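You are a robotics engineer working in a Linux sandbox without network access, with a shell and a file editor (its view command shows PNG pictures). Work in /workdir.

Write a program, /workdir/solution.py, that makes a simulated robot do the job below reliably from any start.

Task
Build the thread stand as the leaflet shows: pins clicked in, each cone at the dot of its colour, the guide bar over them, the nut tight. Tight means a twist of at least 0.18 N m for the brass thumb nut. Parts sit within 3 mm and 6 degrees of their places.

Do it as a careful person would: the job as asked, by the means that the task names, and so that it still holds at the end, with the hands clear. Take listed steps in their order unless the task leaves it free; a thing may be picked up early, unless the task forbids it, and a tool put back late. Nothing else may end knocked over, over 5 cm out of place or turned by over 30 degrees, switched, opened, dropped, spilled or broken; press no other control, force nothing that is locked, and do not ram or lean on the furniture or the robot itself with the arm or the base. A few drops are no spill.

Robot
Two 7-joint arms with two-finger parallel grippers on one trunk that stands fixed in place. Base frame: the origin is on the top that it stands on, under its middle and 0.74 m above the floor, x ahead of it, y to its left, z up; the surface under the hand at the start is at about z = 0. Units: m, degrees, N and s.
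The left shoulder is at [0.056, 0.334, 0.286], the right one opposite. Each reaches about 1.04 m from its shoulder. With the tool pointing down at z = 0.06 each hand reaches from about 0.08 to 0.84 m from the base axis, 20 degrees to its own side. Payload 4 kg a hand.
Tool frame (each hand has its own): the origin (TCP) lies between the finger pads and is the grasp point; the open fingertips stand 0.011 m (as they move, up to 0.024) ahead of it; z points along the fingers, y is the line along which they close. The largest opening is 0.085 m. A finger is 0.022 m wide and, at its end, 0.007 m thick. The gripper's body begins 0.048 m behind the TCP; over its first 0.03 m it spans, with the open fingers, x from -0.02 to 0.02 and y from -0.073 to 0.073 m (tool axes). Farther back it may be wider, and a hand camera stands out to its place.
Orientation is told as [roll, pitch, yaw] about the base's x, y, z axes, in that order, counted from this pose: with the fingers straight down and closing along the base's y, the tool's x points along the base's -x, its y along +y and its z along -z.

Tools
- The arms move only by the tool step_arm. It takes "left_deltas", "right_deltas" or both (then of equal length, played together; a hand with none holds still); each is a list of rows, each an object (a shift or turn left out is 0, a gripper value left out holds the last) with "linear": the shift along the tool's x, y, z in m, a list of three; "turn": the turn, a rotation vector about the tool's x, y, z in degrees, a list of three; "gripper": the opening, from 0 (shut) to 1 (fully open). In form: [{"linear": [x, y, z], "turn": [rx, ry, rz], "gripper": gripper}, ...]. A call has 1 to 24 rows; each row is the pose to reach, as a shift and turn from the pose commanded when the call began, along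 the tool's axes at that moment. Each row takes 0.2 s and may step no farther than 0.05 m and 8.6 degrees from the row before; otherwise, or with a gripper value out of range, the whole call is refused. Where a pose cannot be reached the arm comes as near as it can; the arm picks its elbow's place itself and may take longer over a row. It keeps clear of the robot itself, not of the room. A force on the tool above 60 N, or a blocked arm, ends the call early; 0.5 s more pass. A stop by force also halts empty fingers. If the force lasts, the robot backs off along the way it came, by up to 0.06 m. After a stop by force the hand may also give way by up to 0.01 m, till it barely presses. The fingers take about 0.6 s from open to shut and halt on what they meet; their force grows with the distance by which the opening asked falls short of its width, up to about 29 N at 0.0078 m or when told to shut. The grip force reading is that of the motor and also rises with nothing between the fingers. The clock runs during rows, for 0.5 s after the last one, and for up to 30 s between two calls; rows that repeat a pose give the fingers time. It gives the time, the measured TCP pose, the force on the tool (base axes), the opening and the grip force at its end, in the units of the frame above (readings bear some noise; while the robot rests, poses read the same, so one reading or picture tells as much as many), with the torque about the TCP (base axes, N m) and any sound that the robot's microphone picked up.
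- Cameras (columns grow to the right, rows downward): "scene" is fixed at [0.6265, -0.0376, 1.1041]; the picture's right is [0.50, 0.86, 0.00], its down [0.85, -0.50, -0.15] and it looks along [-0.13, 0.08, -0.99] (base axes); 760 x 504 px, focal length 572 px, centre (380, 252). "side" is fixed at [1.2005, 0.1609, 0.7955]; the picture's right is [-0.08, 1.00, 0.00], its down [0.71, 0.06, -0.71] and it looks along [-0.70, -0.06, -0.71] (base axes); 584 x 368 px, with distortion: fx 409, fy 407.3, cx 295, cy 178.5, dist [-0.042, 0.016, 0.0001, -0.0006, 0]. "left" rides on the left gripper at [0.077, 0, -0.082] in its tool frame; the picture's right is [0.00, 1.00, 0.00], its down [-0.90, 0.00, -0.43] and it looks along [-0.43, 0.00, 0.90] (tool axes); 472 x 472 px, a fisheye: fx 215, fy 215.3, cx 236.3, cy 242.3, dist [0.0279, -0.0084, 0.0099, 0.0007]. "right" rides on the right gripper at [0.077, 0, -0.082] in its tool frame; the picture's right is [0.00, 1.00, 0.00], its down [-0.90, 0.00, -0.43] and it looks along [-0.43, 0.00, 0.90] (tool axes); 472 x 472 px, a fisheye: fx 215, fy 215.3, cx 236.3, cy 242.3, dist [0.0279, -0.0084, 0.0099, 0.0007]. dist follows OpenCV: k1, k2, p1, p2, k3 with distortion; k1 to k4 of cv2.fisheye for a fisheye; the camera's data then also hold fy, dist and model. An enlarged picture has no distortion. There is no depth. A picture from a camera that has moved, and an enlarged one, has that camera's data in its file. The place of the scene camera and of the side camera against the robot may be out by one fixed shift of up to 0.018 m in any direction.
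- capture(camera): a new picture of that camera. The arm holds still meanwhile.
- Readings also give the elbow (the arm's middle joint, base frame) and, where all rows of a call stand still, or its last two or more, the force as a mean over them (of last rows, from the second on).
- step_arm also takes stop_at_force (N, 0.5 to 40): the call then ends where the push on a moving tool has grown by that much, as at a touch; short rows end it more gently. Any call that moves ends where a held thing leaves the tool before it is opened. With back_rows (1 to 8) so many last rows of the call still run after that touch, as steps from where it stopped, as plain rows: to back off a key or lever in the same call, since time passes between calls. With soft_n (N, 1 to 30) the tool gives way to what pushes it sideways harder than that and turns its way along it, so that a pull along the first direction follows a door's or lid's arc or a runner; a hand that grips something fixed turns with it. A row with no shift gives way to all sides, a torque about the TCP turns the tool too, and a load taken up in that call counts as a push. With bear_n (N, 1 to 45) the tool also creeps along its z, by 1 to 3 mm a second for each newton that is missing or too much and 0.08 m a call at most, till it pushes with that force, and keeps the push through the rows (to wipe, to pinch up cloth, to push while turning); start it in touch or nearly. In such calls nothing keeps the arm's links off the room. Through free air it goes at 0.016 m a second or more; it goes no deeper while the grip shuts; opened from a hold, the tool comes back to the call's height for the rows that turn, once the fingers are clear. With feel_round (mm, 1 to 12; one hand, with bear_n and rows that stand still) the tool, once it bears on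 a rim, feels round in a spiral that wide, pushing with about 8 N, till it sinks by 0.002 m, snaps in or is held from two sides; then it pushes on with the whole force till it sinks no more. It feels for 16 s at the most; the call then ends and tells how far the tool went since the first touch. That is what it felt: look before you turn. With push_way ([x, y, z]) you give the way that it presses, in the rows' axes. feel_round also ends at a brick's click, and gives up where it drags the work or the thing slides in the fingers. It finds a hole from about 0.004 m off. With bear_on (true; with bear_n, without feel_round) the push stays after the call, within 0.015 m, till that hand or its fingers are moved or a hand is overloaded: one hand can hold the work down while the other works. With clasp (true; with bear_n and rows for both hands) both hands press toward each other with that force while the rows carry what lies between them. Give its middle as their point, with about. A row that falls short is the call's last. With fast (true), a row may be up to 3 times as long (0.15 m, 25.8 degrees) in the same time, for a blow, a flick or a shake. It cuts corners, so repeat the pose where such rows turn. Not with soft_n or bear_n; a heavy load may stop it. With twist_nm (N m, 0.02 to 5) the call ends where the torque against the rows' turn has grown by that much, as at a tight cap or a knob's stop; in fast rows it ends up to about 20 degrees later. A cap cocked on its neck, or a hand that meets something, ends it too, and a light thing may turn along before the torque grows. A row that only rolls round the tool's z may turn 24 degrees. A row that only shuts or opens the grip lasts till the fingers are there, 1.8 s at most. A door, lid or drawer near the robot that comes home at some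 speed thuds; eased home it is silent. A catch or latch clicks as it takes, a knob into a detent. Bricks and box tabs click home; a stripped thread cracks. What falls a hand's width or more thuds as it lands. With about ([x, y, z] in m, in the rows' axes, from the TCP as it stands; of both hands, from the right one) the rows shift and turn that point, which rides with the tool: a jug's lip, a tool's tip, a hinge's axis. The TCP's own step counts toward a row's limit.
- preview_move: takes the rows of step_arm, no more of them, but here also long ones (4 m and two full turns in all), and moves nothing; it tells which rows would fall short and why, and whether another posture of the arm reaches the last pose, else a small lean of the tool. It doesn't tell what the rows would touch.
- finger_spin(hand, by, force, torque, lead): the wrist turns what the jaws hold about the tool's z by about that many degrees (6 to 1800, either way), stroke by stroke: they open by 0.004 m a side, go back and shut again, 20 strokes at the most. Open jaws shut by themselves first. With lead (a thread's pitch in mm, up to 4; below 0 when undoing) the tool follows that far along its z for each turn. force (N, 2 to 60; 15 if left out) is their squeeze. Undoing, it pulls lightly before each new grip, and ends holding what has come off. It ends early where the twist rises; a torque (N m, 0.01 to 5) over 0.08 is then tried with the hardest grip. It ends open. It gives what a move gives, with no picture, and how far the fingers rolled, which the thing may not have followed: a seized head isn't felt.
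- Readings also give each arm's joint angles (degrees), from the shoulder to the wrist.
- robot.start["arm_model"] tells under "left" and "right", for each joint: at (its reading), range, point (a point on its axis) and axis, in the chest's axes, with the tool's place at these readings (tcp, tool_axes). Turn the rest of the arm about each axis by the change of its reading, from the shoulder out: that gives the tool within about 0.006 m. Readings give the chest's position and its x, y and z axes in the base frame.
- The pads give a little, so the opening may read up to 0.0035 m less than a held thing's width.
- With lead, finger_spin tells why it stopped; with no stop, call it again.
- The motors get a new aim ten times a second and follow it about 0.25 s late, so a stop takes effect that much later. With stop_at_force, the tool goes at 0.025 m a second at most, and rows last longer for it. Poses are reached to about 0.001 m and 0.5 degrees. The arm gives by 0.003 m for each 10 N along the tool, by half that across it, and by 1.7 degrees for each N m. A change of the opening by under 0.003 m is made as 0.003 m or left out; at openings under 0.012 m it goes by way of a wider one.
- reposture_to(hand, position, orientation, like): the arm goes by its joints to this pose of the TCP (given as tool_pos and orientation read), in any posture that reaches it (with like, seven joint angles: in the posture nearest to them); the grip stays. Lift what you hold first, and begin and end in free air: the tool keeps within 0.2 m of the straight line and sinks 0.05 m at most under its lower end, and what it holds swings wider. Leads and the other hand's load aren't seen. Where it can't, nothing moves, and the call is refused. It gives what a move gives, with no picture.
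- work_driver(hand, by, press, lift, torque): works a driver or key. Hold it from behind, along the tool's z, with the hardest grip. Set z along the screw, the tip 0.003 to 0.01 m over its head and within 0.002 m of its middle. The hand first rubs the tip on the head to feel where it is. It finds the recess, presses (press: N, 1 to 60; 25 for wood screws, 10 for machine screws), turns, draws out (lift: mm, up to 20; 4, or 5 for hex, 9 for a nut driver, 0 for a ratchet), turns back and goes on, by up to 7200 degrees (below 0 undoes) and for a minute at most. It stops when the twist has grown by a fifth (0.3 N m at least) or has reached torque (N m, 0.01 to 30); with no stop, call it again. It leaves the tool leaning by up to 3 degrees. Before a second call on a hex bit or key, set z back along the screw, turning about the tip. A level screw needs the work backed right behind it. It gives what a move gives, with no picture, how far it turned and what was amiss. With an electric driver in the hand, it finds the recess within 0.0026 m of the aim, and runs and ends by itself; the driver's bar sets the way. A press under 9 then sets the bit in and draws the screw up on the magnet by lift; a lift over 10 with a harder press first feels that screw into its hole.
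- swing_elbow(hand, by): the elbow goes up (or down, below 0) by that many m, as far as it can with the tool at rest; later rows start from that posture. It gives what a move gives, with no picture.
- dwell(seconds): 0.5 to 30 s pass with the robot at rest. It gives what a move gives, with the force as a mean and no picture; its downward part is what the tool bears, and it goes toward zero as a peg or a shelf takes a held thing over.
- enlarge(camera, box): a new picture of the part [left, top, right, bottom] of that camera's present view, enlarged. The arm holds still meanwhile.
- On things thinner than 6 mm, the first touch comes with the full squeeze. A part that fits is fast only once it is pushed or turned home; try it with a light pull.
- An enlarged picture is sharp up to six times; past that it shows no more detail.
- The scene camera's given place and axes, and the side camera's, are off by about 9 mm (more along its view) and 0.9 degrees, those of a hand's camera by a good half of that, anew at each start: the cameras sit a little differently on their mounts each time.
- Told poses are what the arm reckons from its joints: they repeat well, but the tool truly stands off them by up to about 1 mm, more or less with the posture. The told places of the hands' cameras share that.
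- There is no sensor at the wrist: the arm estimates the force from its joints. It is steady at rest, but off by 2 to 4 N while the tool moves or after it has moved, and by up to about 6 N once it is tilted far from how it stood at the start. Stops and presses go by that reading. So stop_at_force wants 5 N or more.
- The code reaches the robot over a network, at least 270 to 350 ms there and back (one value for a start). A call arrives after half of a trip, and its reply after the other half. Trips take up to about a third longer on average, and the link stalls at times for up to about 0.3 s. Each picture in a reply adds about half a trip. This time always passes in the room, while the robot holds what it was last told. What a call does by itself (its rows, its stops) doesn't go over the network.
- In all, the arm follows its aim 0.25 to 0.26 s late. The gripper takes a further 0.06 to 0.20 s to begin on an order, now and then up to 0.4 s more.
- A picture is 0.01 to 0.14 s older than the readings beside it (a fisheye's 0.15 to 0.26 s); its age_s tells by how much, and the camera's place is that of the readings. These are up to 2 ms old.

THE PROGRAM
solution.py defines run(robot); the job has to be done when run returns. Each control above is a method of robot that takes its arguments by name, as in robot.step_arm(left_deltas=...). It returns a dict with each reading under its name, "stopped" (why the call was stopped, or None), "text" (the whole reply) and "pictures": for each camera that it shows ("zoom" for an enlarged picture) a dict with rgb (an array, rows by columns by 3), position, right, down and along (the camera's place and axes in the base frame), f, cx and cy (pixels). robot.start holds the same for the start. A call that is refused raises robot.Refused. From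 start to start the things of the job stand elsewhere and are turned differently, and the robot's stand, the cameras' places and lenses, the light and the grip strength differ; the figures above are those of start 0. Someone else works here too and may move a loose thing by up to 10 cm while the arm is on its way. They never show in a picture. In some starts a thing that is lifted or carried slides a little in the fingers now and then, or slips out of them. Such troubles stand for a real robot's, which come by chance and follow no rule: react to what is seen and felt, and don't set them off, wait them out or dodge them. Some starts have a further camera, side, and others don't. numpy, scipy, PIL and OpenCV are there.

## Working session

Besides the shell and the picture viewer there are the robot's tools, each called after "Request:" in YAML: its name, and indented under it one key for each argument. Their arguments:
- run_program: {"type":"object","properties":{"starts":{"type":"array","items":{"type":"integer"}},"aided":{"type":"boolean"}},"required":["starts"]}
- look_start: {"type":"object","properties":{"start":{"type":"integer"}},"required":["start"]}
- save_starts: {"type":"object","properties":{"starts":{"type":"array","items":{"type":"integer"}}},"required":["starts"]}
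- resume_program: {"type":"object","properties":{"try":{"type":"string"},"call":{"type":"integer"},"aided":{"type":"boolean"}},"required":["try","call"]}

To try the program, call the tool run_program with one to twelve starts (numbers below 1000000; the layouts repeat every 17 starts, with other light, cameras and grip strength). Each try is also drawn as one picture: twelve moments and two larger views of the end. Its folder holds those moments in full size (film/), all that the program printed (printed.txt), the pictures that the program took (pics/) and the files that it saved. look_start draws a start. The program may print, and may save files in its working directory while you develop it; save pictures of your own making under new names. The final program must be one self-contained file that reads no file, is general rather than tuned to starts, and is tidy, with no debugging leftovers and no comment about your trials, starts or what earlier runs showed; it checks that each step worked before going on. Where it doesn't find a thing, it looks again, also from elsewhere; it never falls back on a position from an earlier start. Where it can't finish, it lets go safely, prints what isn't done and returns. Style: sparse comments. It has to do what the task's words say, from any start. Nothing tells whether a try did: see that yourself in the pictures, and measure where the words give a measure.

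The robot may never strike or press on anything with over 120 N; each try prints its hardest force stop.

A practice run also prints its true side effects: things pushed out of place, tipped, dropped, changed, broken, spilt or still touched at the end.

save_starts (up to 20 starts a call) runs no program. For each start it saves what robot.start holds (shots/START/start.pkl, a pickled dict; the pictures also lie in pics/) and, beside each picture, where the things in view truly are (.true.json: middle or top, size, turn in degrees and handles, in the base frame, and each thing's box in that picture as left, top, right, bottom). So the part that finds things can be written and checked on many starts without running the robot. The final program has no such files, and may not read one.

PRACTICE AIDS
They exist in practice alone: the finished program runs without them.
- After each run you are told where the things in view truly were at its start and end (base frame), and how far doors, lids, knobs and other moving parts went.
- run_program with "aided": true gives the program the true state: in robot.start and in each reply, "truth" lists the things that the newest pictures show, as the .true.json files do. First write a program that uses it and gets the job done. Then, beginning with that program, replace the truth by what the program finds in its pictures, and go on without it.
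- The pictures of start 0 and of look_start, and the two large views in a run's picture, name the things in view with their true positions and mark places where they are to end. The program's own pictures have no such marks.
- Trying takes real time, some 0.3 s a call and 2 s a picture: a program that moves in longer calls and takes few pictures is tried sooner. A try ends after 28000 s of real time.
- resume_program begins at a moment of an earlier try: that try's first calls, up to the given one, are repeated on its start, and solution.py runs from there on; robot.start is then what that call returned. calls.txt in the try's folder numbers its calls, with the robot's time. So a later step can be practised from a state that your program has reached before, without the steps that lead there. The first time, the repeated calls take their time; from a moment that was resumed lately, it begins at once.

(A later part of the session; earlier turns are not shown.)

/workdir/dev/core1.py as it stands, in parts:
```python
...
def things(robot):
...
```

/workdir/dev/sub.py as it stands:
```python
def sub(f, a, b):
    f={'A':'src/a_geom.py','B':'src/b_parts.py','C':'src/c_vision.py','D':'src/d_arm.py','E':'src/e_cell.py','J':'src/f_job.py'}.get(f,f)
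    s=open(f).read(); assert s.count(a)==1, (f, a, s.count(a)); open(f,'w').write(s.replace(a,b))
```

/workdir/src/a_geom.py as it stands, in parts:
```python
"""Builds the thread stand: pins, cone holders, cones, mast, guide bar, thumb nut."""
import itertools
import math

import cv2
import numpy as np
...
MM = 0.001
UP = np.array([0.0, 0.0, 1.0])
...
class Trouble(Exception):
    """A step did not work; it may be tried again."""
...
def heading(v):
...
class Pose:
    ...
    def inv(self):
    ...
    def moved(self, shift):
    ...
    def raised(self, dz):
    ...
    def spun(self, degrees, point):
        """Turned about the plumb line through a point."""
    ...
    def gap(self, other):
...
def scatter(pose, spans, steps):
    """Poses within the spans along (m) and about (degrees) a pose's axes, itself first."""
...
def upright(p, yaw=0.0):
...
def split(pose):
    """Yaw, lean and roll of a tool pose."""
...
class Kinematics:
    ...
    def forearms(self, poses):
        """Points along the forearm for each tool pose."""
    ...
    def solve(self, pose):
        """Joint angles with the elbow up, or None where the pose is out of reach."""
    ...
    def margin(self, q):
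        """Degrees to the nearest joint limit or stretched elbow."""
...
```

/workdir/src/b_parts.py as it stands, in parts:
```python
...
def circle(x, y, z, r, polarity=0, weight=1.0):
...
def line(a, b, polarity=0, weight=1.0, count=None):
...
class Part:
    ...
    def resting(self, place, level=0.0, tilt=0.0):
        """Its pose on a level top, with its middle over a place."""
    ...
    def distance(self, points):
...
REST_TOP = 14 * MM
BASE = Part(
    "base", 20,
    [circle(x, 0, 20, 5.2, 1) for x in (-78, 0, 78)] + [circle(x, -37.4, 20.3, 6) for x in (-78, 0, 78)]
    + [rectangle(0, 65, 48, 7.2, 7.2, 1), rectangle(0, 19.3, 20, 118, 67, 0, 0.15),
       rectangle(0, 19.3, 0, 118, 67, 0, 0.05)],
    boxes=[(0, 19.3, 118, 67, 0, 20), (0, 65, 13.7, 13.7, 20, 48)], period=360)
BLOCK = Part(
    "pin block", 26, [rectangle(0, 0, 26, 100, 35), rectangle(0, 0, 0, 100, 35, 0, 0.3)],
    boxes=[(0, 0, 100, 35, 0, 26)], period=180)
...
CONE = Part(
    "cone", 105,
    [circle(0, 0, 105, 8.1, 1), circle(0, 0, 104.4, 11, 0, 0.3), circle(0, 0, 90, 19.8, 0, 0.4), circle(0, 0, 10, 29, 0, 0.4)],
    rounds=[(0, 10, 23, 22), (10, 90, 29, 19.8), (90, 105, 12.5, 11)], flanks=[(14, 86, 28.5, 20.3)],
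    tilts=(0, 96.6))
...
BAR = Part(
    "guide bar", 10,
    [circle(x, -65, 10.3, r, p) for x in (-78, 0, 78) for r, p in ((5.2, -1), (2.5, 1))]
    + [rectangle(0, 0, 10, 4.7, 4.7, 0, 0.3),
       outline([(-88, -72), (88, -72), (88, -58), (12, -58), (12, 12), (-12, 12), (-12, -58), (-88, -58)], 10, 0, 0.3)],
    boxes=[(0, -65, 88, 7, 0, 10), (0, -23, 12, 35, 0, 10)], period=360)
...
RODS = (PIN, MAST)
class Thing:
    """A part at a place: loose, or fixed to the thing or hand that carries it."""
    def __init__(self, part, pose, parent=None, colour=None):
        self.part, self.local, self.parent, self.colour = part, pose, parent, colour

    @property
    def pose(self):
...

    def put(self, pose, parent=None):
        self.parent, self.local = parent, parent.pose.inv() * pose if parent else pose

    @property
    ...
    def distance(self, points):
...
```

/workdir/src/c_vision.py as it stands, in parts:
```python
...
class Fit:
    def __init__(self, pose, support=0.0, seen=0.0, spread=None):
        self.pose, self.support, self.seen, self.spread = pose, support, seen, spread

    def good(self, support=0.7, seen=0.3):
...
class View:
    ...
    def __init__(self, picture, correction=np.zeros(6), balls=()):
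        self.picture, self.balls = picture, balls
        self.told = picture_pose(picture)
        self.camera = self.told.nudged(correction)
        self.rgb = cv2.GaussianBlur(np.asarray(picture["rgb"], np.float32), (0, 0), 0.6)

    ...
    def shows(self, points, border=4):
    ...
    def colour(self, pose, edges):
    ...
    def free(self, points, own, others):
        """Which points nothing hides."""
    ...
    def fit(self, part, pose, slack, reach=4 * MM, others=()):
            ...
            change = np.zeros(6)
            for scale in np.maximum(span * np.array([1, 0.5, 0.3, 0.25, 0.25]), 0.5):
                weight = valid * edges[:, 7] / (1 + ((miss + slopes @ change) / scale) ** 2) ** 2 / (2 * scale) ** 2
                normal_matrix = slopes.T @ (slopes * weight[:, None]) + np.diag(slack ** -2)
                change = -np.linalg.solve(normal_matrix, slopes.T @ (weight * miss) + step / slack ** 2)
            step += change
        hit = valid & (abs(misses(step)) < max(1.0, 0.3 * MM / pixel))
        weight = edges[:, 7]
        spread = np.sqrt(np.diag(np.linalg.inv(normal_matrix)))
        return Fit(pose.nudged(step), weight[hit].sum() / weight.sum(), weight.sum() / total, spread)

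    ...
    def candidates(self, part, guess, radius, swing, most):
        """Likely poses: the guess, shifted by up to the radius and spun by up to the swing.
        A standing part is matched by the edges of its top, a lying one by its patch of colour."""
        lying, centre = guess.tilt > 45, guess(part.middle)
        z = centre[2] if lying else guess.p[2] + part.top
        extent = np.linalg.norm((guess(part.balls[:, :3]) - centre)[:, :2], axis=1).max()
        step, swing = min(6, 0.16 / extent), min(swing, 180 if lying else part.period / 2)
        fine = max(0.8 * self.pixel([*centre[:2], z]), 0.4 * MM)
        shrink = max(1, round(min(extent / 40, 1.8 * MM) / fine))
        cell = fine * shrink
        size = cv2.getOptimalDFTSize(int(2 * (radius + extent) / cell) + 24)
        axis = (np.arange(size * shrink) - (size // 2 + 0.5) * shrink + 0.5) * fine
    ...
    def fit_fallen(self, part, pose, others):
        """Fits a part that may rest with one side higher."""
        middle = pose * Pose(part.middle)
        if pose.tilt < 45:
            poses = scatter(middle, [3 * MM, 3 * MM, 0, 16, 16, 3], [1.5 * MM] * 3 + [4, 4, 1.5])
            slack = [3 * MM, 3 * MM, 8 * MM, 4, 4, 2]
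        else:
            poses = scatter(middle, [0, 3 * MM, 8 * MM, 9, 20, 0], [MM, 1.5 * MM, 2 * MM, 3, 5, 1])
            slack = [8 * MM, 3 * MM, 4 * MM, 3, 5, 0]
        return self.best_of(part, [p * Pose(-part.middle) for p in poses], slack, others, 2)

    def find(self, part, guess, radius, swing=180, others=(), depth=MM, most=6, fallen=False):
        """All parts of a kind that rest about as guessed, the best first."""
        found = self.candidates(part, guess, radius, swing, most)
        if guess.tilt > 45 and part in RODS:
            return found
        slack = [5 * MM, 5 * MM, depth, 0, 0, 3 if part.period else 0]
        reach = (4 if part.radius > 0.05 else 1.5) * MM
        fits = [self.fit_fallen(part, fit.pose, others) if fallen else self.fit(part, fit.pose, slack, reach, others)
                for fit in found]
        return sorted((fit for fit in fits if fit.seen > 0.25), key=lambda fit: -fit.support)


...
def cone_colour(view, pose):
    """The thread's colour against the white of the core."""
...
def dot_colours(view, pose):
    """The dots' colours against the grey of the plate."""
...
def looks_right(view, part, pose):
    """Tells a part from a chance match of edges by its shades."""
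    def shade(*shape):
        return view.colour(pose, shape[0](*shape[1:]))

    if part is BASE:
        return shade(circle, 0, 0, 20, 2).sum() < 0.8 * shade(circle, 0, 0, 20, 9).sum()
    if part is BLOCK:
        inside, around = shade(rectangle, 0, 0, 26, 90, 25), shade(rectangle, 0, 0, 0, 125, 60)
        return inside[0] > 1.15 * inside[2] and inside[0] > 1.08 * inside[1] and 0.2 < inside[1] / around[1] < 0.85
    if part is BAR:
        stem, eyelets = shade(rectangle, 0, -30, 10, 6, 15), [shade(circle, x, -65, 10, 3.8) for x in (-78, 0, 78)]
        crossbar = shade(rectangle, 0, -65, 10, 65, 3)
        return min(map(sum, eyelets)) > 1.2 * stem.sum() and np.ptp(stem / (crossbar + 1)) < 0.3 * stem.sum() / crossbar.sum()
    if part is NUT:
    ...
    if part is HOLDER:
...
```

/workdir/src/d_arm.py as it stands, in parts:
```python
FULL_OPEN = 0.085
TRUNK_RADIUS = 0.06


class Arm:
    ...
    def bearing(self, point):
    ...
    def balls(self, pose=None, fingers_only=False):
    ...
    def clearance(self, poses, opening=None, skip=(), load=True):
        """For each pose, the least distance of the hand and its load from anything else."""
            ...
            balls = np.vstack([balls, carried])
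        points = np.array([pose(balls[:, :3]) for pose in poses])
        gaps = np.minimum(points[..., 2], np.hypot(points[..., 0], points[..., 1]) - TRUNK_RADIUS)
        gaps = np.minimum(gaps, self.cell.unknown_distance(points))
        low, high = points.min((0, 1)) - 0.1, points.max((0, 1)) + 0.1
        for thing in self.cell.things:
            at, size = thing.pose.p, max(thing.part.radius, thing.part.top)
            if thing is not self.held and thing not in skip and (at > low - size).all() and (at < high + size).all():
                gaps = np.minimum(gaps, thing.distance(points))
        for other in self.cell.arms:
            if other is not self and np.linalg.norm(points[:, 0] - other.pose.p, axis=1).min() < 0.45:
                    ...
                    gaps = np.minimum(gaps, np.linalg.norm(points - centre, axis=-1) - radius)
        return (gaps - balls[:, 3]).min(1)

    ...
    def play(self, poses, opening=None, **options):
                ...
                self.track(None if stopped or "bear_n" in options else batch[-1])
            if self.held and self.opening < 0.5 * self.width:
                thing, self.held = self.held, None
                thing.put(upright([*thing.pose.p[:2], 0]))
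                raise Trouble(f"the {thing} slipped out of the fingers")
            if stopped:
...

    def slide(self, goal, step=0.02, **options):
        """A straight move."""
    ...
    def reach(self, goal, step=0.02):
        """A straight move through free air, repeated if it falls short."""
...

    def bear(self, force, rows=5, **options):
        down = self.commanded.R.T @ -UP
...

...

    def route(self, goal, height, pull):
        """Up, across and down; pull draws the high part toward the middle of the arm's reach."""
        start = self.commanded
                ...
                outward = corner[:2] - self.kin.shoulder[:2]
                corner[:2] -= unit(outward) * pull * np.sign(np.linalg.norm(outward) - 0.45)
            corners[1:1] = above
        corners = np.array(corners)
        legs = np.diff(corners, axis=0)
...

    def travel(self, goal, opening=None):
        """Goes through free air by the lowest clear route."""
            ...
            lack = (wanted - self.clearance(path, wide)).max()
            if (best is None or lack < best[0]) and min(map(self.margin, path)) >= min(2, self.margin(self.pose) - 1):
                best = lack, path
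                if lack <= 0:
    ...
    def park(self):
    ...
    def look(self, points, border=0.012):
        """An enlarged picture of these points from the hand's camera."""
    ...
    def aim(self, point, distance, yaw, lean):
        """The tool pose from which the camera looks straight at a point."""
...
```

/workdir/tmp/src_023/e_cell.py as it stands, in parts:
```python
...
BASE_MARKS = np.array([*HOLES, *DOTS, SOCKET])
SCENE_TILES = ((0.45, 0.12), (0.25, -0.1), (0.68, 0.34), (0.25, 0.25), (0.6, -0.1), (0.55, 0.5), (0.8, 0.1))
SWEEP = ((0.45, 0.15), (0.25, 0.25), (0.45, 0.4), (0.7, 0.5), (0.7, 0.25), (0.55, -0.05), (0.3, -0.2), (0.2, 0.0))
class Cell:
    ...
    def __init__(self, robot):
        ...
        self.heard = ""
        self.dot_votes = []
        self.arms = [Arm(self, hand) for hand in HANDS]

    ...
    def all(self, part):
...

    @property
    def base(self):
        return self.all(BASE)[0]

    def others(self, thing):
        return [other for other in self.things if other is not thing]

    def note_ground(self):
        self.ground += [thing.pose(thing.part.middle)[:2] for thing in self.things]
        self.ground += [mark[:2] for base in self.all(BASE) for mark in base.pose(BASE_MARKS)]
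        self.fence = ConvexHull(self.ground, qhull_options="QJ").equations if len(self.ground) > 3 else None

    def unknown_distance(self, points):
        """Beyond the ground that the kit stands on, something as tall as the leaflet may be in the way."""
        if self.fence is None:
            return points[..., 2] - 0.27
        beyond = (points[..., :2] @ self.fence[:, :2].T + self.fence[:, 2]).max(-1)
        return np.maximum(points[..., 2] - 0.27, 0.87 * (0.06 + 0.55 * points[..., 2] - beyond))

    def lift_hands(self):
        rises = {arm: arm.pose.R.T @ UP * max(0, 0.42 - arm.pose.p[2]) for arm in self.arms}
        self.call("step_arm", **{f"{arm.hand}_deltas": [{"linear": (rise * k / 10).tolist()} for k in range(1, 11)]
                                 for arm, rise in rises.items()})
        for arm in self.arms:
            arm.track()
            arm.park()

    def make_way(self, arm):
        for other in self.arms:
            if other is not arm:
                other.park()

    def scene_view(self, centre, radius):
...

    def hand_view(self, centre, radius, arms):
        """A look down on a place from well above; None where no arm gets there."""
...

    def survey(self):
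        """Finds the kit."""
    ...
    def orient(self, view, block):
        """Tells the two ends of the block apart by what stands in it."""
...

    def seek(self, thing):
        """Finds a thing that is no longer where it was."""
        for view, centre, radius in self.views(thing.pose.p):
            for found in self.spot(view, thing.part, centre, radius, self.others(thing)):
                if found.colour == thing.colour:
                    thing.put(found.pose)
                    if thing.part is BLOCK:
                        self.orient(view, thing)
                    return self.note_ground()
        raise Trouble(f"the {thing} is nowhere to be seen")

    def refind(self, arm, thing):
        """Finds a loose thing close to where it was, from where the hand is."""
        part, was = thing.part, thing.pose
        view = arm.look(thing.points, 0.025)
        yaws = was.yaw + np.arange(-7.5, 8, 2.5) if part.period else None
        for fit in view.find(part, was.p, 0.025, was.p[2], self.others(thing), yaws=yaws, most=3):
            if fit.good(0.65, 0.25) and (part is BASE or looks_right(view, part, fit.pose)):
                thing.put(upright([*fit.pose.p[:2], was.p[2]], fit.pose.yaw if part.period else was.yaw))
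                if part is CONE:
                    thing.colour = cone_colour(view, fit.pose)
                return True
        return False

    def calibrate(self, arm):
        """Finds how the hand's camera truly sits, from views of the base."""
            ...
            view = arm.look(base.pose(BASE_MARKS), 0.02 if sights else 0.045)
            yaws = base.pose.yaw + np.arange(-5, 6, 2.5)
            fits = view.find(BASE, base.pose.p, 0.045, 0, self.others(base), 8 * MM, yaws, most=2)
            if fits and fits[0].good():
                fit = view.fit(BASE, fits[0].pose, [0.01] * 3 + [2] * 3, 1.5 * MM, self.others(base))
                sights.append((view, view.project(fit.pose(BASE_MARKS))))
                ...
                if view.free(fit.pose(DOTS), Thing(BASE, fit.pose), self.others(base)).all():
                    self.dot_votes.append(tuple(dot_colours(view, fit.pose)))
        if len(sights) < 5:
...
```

```bash
cd /workdir && python3 - <<'E'
exec(open('dev/sub.py').read())
sub('A','import itertools\nimport math\n','import itertools\nimport math\nfrom contextlib import suppress\n')
sub('A','''    @property
    def tilt(self):
        return math.degrees(math.acos(np.clip(self.R[2, 2], -1, 1)))
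''','''    @property
    def tilt(self):
        return math.degrees(math.acos(np.clip(self.R[2, 2], -1, 1)))

    @property
    def lying(self):
        return self.tilt > 45
''')
sub('B','''        self.part, self.local, self.parent, self.colour = part, pose, parent, colour
''','''        self.part, self.local, self.parent, self.colour = part, pose, parent, colour
        self.lost = False
''')
sub('B','''    def put(self, pose, parent=None):
        self.parent, self.local = parent, parent.pose.inv() * pose if parent else pose
''','''    def put(self, pose, parent=None, lost=False):
        self.parent, self.lost = parent, lost
        self.local = parent.pose.inv() * pose if parent else pose
''')
sub('B','''    @property
    def points(self):''','''    @property
    def middle(self):
        return self.pose(self.part.middle)

    @property
    def points(self):''')
# ---- vision
s=open('src/c_vision.py').read()
a=s.index('    def find('); b=s.index('HUES = ')
s=s[:a].rstrip()+'\n\n\n'+s[b:]
open('src/c_vision.py','w').write(s)
sub('C','lying, centre = guess.tilt > 45, guess','lying, centre = guess.lying, guess')
sub('C','''        if pose.tilt < 45:
            poses = scatter(middle, [3 * MM, 3 * MM, 0, 16, 16, 3], [1.5 * MM] * 3 + [4, 4, 1.5])
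            slack = [3 * MM, 3 * MM, 8 * MM, 4, 4, 2]
        else:
            poses = scatter(middle, [0, 3 * MM, 8 * MM, 9, 20, 0], [MM, 1.5 * MM, 2 * MM, 3, 5, 1])
            slack = [8 * MM, 3 * MM, 4 * MM, 3, 5, 0]
''','''        if pose.lying:
            poses = scatter(middle, [0, 3 * MM, 8 * MM, 9, 15, 0], [MM, 1.5 * MM, 2 * MM, 3, 5, 1])
            slack = [5 * MM, 3 * MM, 4 * MM, 3, 5, 0]
        else:
            poses = scatter(middle, [4 * MM, 4 * MM, 0, 16, 16, 3], [2 * MM] * 3 + [4, 4, 1.5])
            slack = [3 * MM, 3 * MM, 8 * MM, 4, 4, 2]
''')
sub('C','''    if part is BASE:
        return shade(circle, 0, 0, 20, 2).sum() < 0.8 * shade(circle, 0, 0, 20, 9).sum()
''','''    if pose.lying:
        ground = view.colour(upright(pose(part.middle)), circle(0, 0, 0, part.top / MM / 2 + 25))
        return ground[0] > 1.35 * ground[2] or ground.sum() < 420
    if part is BASE:
        return len(set(dot_colours(view, pose)) - {"black"}) >= 2
''')
sub('C','''    def __init__(self, pose, support=0.0, seen=0.0, spread=None):
        self.pose, self.support, self.seen, self.spread = pose, support, seen, spread
''','''    """seen: the share of a part that nothing hides; support: the share of that which the picture bears out."""

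    def __init__(self, pose, support=0.0, seen=0.0):
        self.pose, self.support, self.seen = pose, support, seen
''')
sub('C','''        spread = np.sqrt(np.diag(np.linalg.inv(normal_matrix)))
''','')
sub('C','weight.sum() / total, spread)','weight.sum() / total)')
sub('C','''        self.picture, self.balls = picture, balls
''','''        self.picture, self.balls = picture, balls
        self.tool = None
''')
# ---- arm
sub('D','''        points = np.array([pose(balls[:, :3]) for pose in poses])
''','''        points = np.concatenate([[pose(balls[:, :3]) for pose in poses], self.kin.forearms(poses)], 1)
        radii = np.r_[balls[:, 3], [FOREARM_RADIUS] * 3]
''')
sub('D','''        low, high = points.min((0, 1)) - 0.1, points.max((0, 1)) + 0.1
        for thing in self.cell.things:
            at, size = thing.pose.p, max(thing.part.radius, thing.part.top)
            if thing is not self.held and thing not in skip and (at > low - size).all() and (at < high + size).all():
                gaps = np.minimum(gaps, thing.distance(points))
''','''        for thing in self.cell.others(self.held):
            if thing not in skip:
                corners = thing.points
                near = ((points > corners.min(0) - 0.12) & (points < corners.max(0) + 0.12)).all(-1)
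                gaps[near] = np.minimum(gaps[near], thing.distance(points[near]))
''')
sub('D','return (gaps - balls[:, 3]).min(1)','return (gaps - radii).min(1)')
sub('D','TRUNK_RADIUS = 0.06\n','TRUNK_RADIUS = 0.06\nFOREARM_RADIUS = 0.05\n')
sub('D','''            if self.held and self.opening < 0.5 * self.width:
                thing, self.held = self.held, None
                thing.put(upright([*thing.pose.p[:2], 0]))
''','''            if self.held and (self.opening < 0.5 * self.width or "left the tool" in str(stopped)):
                thing, self.held = self.held, None
                thing.put(thing.pose, lost=True)
''')
sub('D','''    def bear(self,''','''    def creep(self, goal, step, force=10):
        """A straight move that ends at a touch; True if there was none."""
        return self.slide(goal, step, stop_at_force=force)

    def bear(self,''')
sub('D','''    def route(self, goal, height, pull):
        """Up, across and down; pull draws the high part toward the middle of the arm's reach."""''','''    def route(self, goal, height, pull):
        """Up, across and down; pull draws the high part toward the middle of the reach and rights the hand."""''')
sub('D','''np.sign(np.linalg.norm(outward) - 0.45)
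''','''np.sign(np.linalg.norm(outward) - 0.45)
                corner[4] *= 1 - pull / 0.1
''')
sub('D','''            if (best is None or lack < best[0]) and min(map(self.margin, path)) >= min(2, self.margin(self.pose) - 1):
''','''            if (best is None or lack < best[0]) and self.can_follow(path):
''')
sub('D','''    def travel(self, goal, opening=None):''','''    def can_follow(self, path):
        joints = [self.kin.solve(pose) for pose in path]
        if min(map(self.kin.margin, joints)) < min(2, self.margin(self.pose) - 1):
            return False
        return all(a is None or b is None or abs(a - b).max() < 90 for a, b in zip(joints, joints[1:]))

    def travel(self, goal, opening=None):''')
# ---- cell
s=open('src/e_cell.py').read()
a=s.index('    def others('); b=s.index('    def lift_hands(')
s=s[:a]+'''    def others(self, thing):
        return [other for other in self.things if other is not thing and not other.lost]

    def note_ground(self):
        self.ground += [thing.middle[:2] for thing in self.others(None)]
        self.ground += [mark[:2] for base in self.all(BASE) for mark in base.pose(BASE_MARKS)]
        self.fence = ConvexHull(self.ground, qhull_options="QJ").equations if len(self.ground) > 3 else None

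    def beyond(self, points):
        """How far points lie outside the ground that the kit was found on."""
        return (points[..., :2] @ self.fence[:, :2].T + self.fence[:, 2]).max(-1)

    def unknown_distance(self, points):
        """Outside that ground, something as tall as the leaflet may be in the way."""
        if self.fence is None:
            return points[..., 2] - 0.27
        return np.maximum(points[..., 2] - 0.27, 0.87 * (0.06 + 0.55 * points[..., 2] - self.beyond(points)))

    def free_spots(self, thing):
        """Places on the table with room for a thing, each with the room that it has to spare."""
        low, high = np.min(self.ground, 0), np.max(self.ground, 0)
        spots = np.array(list(itertools.product(*(np.arange(a, b, 0.03) for a, b in zip(low, high)), [0.015])))
        room = np.min([other.distance(spots) for other in self.others(thing)] + [0.07 - 4 * self.beyond(spots)], 0)
        room -= np.linalg.norm(thing.part.balls[:, :2] - thing.part.middle[:2], axis=1).max()
        return [(spots[i], room[i]) for i in np.argsort(-room)[:40] if room[i] > 0.015]

'''+s[b:]
a=s.index('    def hand_view('); b=s.index('    def survey(')
s=s[:a]+'''    def overlook(self, centre, distance, arms):
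        """Takes a camera to a new place above a point; gives its arm, or None where none gets there."""
        options = [(arm, arm.aim(centre, distance, arm.bearing(centre) + turn, lean))
                   for arm in arms for turn in range(30, 360, 50) for lean in (22, 0, -12)]
        options = [(min(arm.margin(pose), 25) + 20 * arm.calibrated + split(pose)[1] / 3, arm, pose) for arm, pose in options
                   if arm.margin(pose) > 5 and arm.clearance([pose], FULL_OPEN)[0] > 0.03
                   and (pose.gap(arm.pose)[0] > 0.15 or pose.gap(arm.pose)[1] > 60)]
        for _, arm, pose in sorted(options, key=lambda option: -option[0])[:3]:
            with suppress(Trouble):
                self.make_way(arm)
                arm.travel(pose, None if arm.held else FULL_OPEN)
                return arm
        return None

    def hand_views(self, places, radius):
        for x, y, *_ in places:
            centre = np.r_[x, y, 0.03]
            arm = self.overlook(centre, 0.46, [arm for arm in self.arms if arm.held] or self.arms)
            if arm:
                yield arm.look(centre, radius), centre, radius + 0.04

    def views(self, near=None):
        """Looks from ever more places; gives each view with the middle and radius of what it covers."""
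        if near is not None:
            yield from self.hand_views([near, near], 0.19)
        for arm in self.arms:
            if not arm.held:
                arm.park()
        for x, y in SCENE_TILES:
            yield self.scene_view(np.r_[x, y, 0.03], 0.24), np.r_[x, y, 0.03], 0.36
        yield from self.hand_views(SWEEP, 0.22)

    def flats(self, part):
        """The things on which a part may have come to rest."""
        return [] if part in (BASE, BLOCK) else self.all(BASE) + self.all(BLOCK)

    def level(self, part, points):
        """The height of the top under each point."""
        levels = np.zeros(points.shape[:-1])
        for flat in self.flats(part):
            *_, top = flat.part.boxes[0]
            over = flat.distance(points * [1, 1, 0] + UP * top / 2) < -2 * MM
            levels = np.where(over, top, levels)
        return levels

    def settle(self, view, part, pose):
        """The pose, along the line of sight, in which a part rests on what is under it."""
        mark = part.middle if pose.lying else part.middle * [1, 1, 0] + UP * part.top
        seen = place = pose(mark)
        sight = (view.camera.p - seen) / (view.camera.p - seen)[2]
        for _ in range(2):
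            if pose.lying:
                poses = [part.resting(place, 0, tilt).spun(heading(pose.R[:, 2]), place)
                         for tilt in part.tilts[-1] + np.arange(-30, 31, 2)]
                points = np.array([p(part.balls[:, :3]) for p in poses])
                rises = (self.level(part, points) - points[..., 2]).max(1)
                rest = min((p.raised(rise) for p, rise in zip(poses, rises)), key=lambda p: p(mark)[2])
            else:
                level = self.level(part, place)
                if part is BAR and (view.tool is None or abs(pose.p[2] - REST_TOP) < abs(pose.p[2] - level)):
                    level = REST_TOP
                rest = part.resting(place, level).spun(pose.yaw, place)
            place = seen + sight * (rest(mark) - seen)[2]
        return rest.moved(place - rest(mark))

    def match(self, view, part, guess, radius, swing, others, depth=MM, most=4):
        """Parts of a kind that rest about as guessed, the best first."""
        slack = [5 * MM, 5 * MM, depth, 0, 0, 3 if part.period else 0]
        fits = []
        for fit in view.candidates(part, guess, radius, swing, most):
            pose = self.settle(view, part, fit.pose)
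            if not pose.lying:
                fit = view.fit(part, pose, slack, (4 if part.radius > 0.05 else 1.5) * MM, others)
            elif part in RODS:
                ridge = pose(line((-8, 0, 0), (-8, 0, part.top / MM))[:, :3])
                fit = Fit(pose, fit.support, view.free(ridge, Thing(part, pose), others).mean() ** 3)
            else:
                fit = view.fit_fallen(part, pose, others)
            if part is BAR and view.tool and 0.3 < fit.support < 0.8:
                tilted = view.fit_fallen(part, fit.pose, others)
                fit = tilted if tilted.support > fit.support + 0.1 else fit
            if fit.seen > 0.25 and fit.support > 0.62 and looks_right(view, part, fit.pose):
                fit.colour = cone_colour(view, fit.pose) if part is CONE and not pose.lying else None
                if part is not BAR or fit.pose.tilt < 4:
                    fit.pose = self.settle(view, part, fit.pose)
                fits.append(fit)
        return sorted(fits, key=lambda fit: -fit.support)

    def spot(self, view, part, centre, radius, known, tilt=0):
        """Parts of a kind in a wide view, other than the known things."""
        found = []
        guess = part.resting(centre, REST_TOP if part is BAR else 0, tilt)
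        depth = 0.01 if part.radius > 0.05 else 3 * MM
        for fit in self.match(view, part, guess, radius, 180, known, depth, 8):
            thing = Thing(part, fit.pose, colour=fit.colour)
            rivals = [t for t in known + found if t not in self.flats(part) and getattr(t.parent, "part", None) is not part]
            taken = any(rival.distance(thing.middle) < 0.008 for rival in rivals)
            whole = not part.period or view.shows(thing.points).all()
            if fit.good(0.62 if tilt else 0.72, 0.35) and whole and not taken:
                found.append(thing)
        return found

'''+s[b:]
a=s.index('    def seek('); b=s.index('    def calibrate(')
s=s[:a]+'''    def seek(self, thing):
        """Finds a thing that is no longer where it was, standing or lying."""
        if thing.pose.lying and not thing.lost:
            self.mirages.append(thing.middle)
        for view, centre, radius in self.views(thing.middle):
            tilts = [tilt for tilt in thing.part.tilts if view.tool or not tilt]
            for found in itertools.chain(*(self.spot(view, thing.part, centre, radius, self.others(thing), t) for t in tilts)):
                tried = any(np.linalg.norm(found.middle - mirage) < 0.02 for mirage in self.mirages)
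                if found.colour in (thing.colour, None) and not tried and self.beyond(found.middle) < 0.25:
                    thing.put(found.pose)
                    if thing.part is BLOCK:
                        self.orient(view, thing)
                    return self.note_ground()
        raise Trouble(f"the {thing} is nowhere to be seen")

    def refind(self, arm, thing):
        """Finds a loose thing close to where it was, from where the hand is."""
        view = arm.look(thing.points, 0.03)
        fits = self.match(view, thing.part, thing.pose, 0.03, 18 if thing.pose.lying else 8, self.others(thing))
        if fits:
            thing.put(fits[0].pose)
            thing.colour = fits[0].colour or thing.colour
        return bool(fits)

'''+s[b:]
open('src/e_cell.py','w').write(s)
sub('C','self.pose, self.support, self.seen = pose, support, seen\n','self.pose, self.support, self.seen = pose, support, seen\n        self.colour = None\n')
sub('E','''        self.dot_votes = []
''','''        self.dot_votes, self.mirages = [], []
''')
sub('E','''            yaws = base.pose.yaw + np.arange(-5, 6, 2.5)
            fits = view.find(BASE, base.pose.p, 0.045, 0, self.others(base), 8 * MM, yaws, most=2)
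''','''            fits = self.match(view, BASE, base.pose, 0.045, 6, self.others(base), 8 * MM, 2)
''')
sub('E','''                fit = view.fit(BASE, fits[0].pose, [0.01] * 3 + [2] * 3, 1.5 * MM, self.others(base))''','''                fit = view.fit(BASE, fits[0].fitted, [0.01] * 3 + [2] * 3, 1.5 * MM, self.others(base))''')
sub('E','tuple(dot_colours(view, fit.pose))','dot_colours(view, fit.pose)')
E
```

```text
(no output)
```

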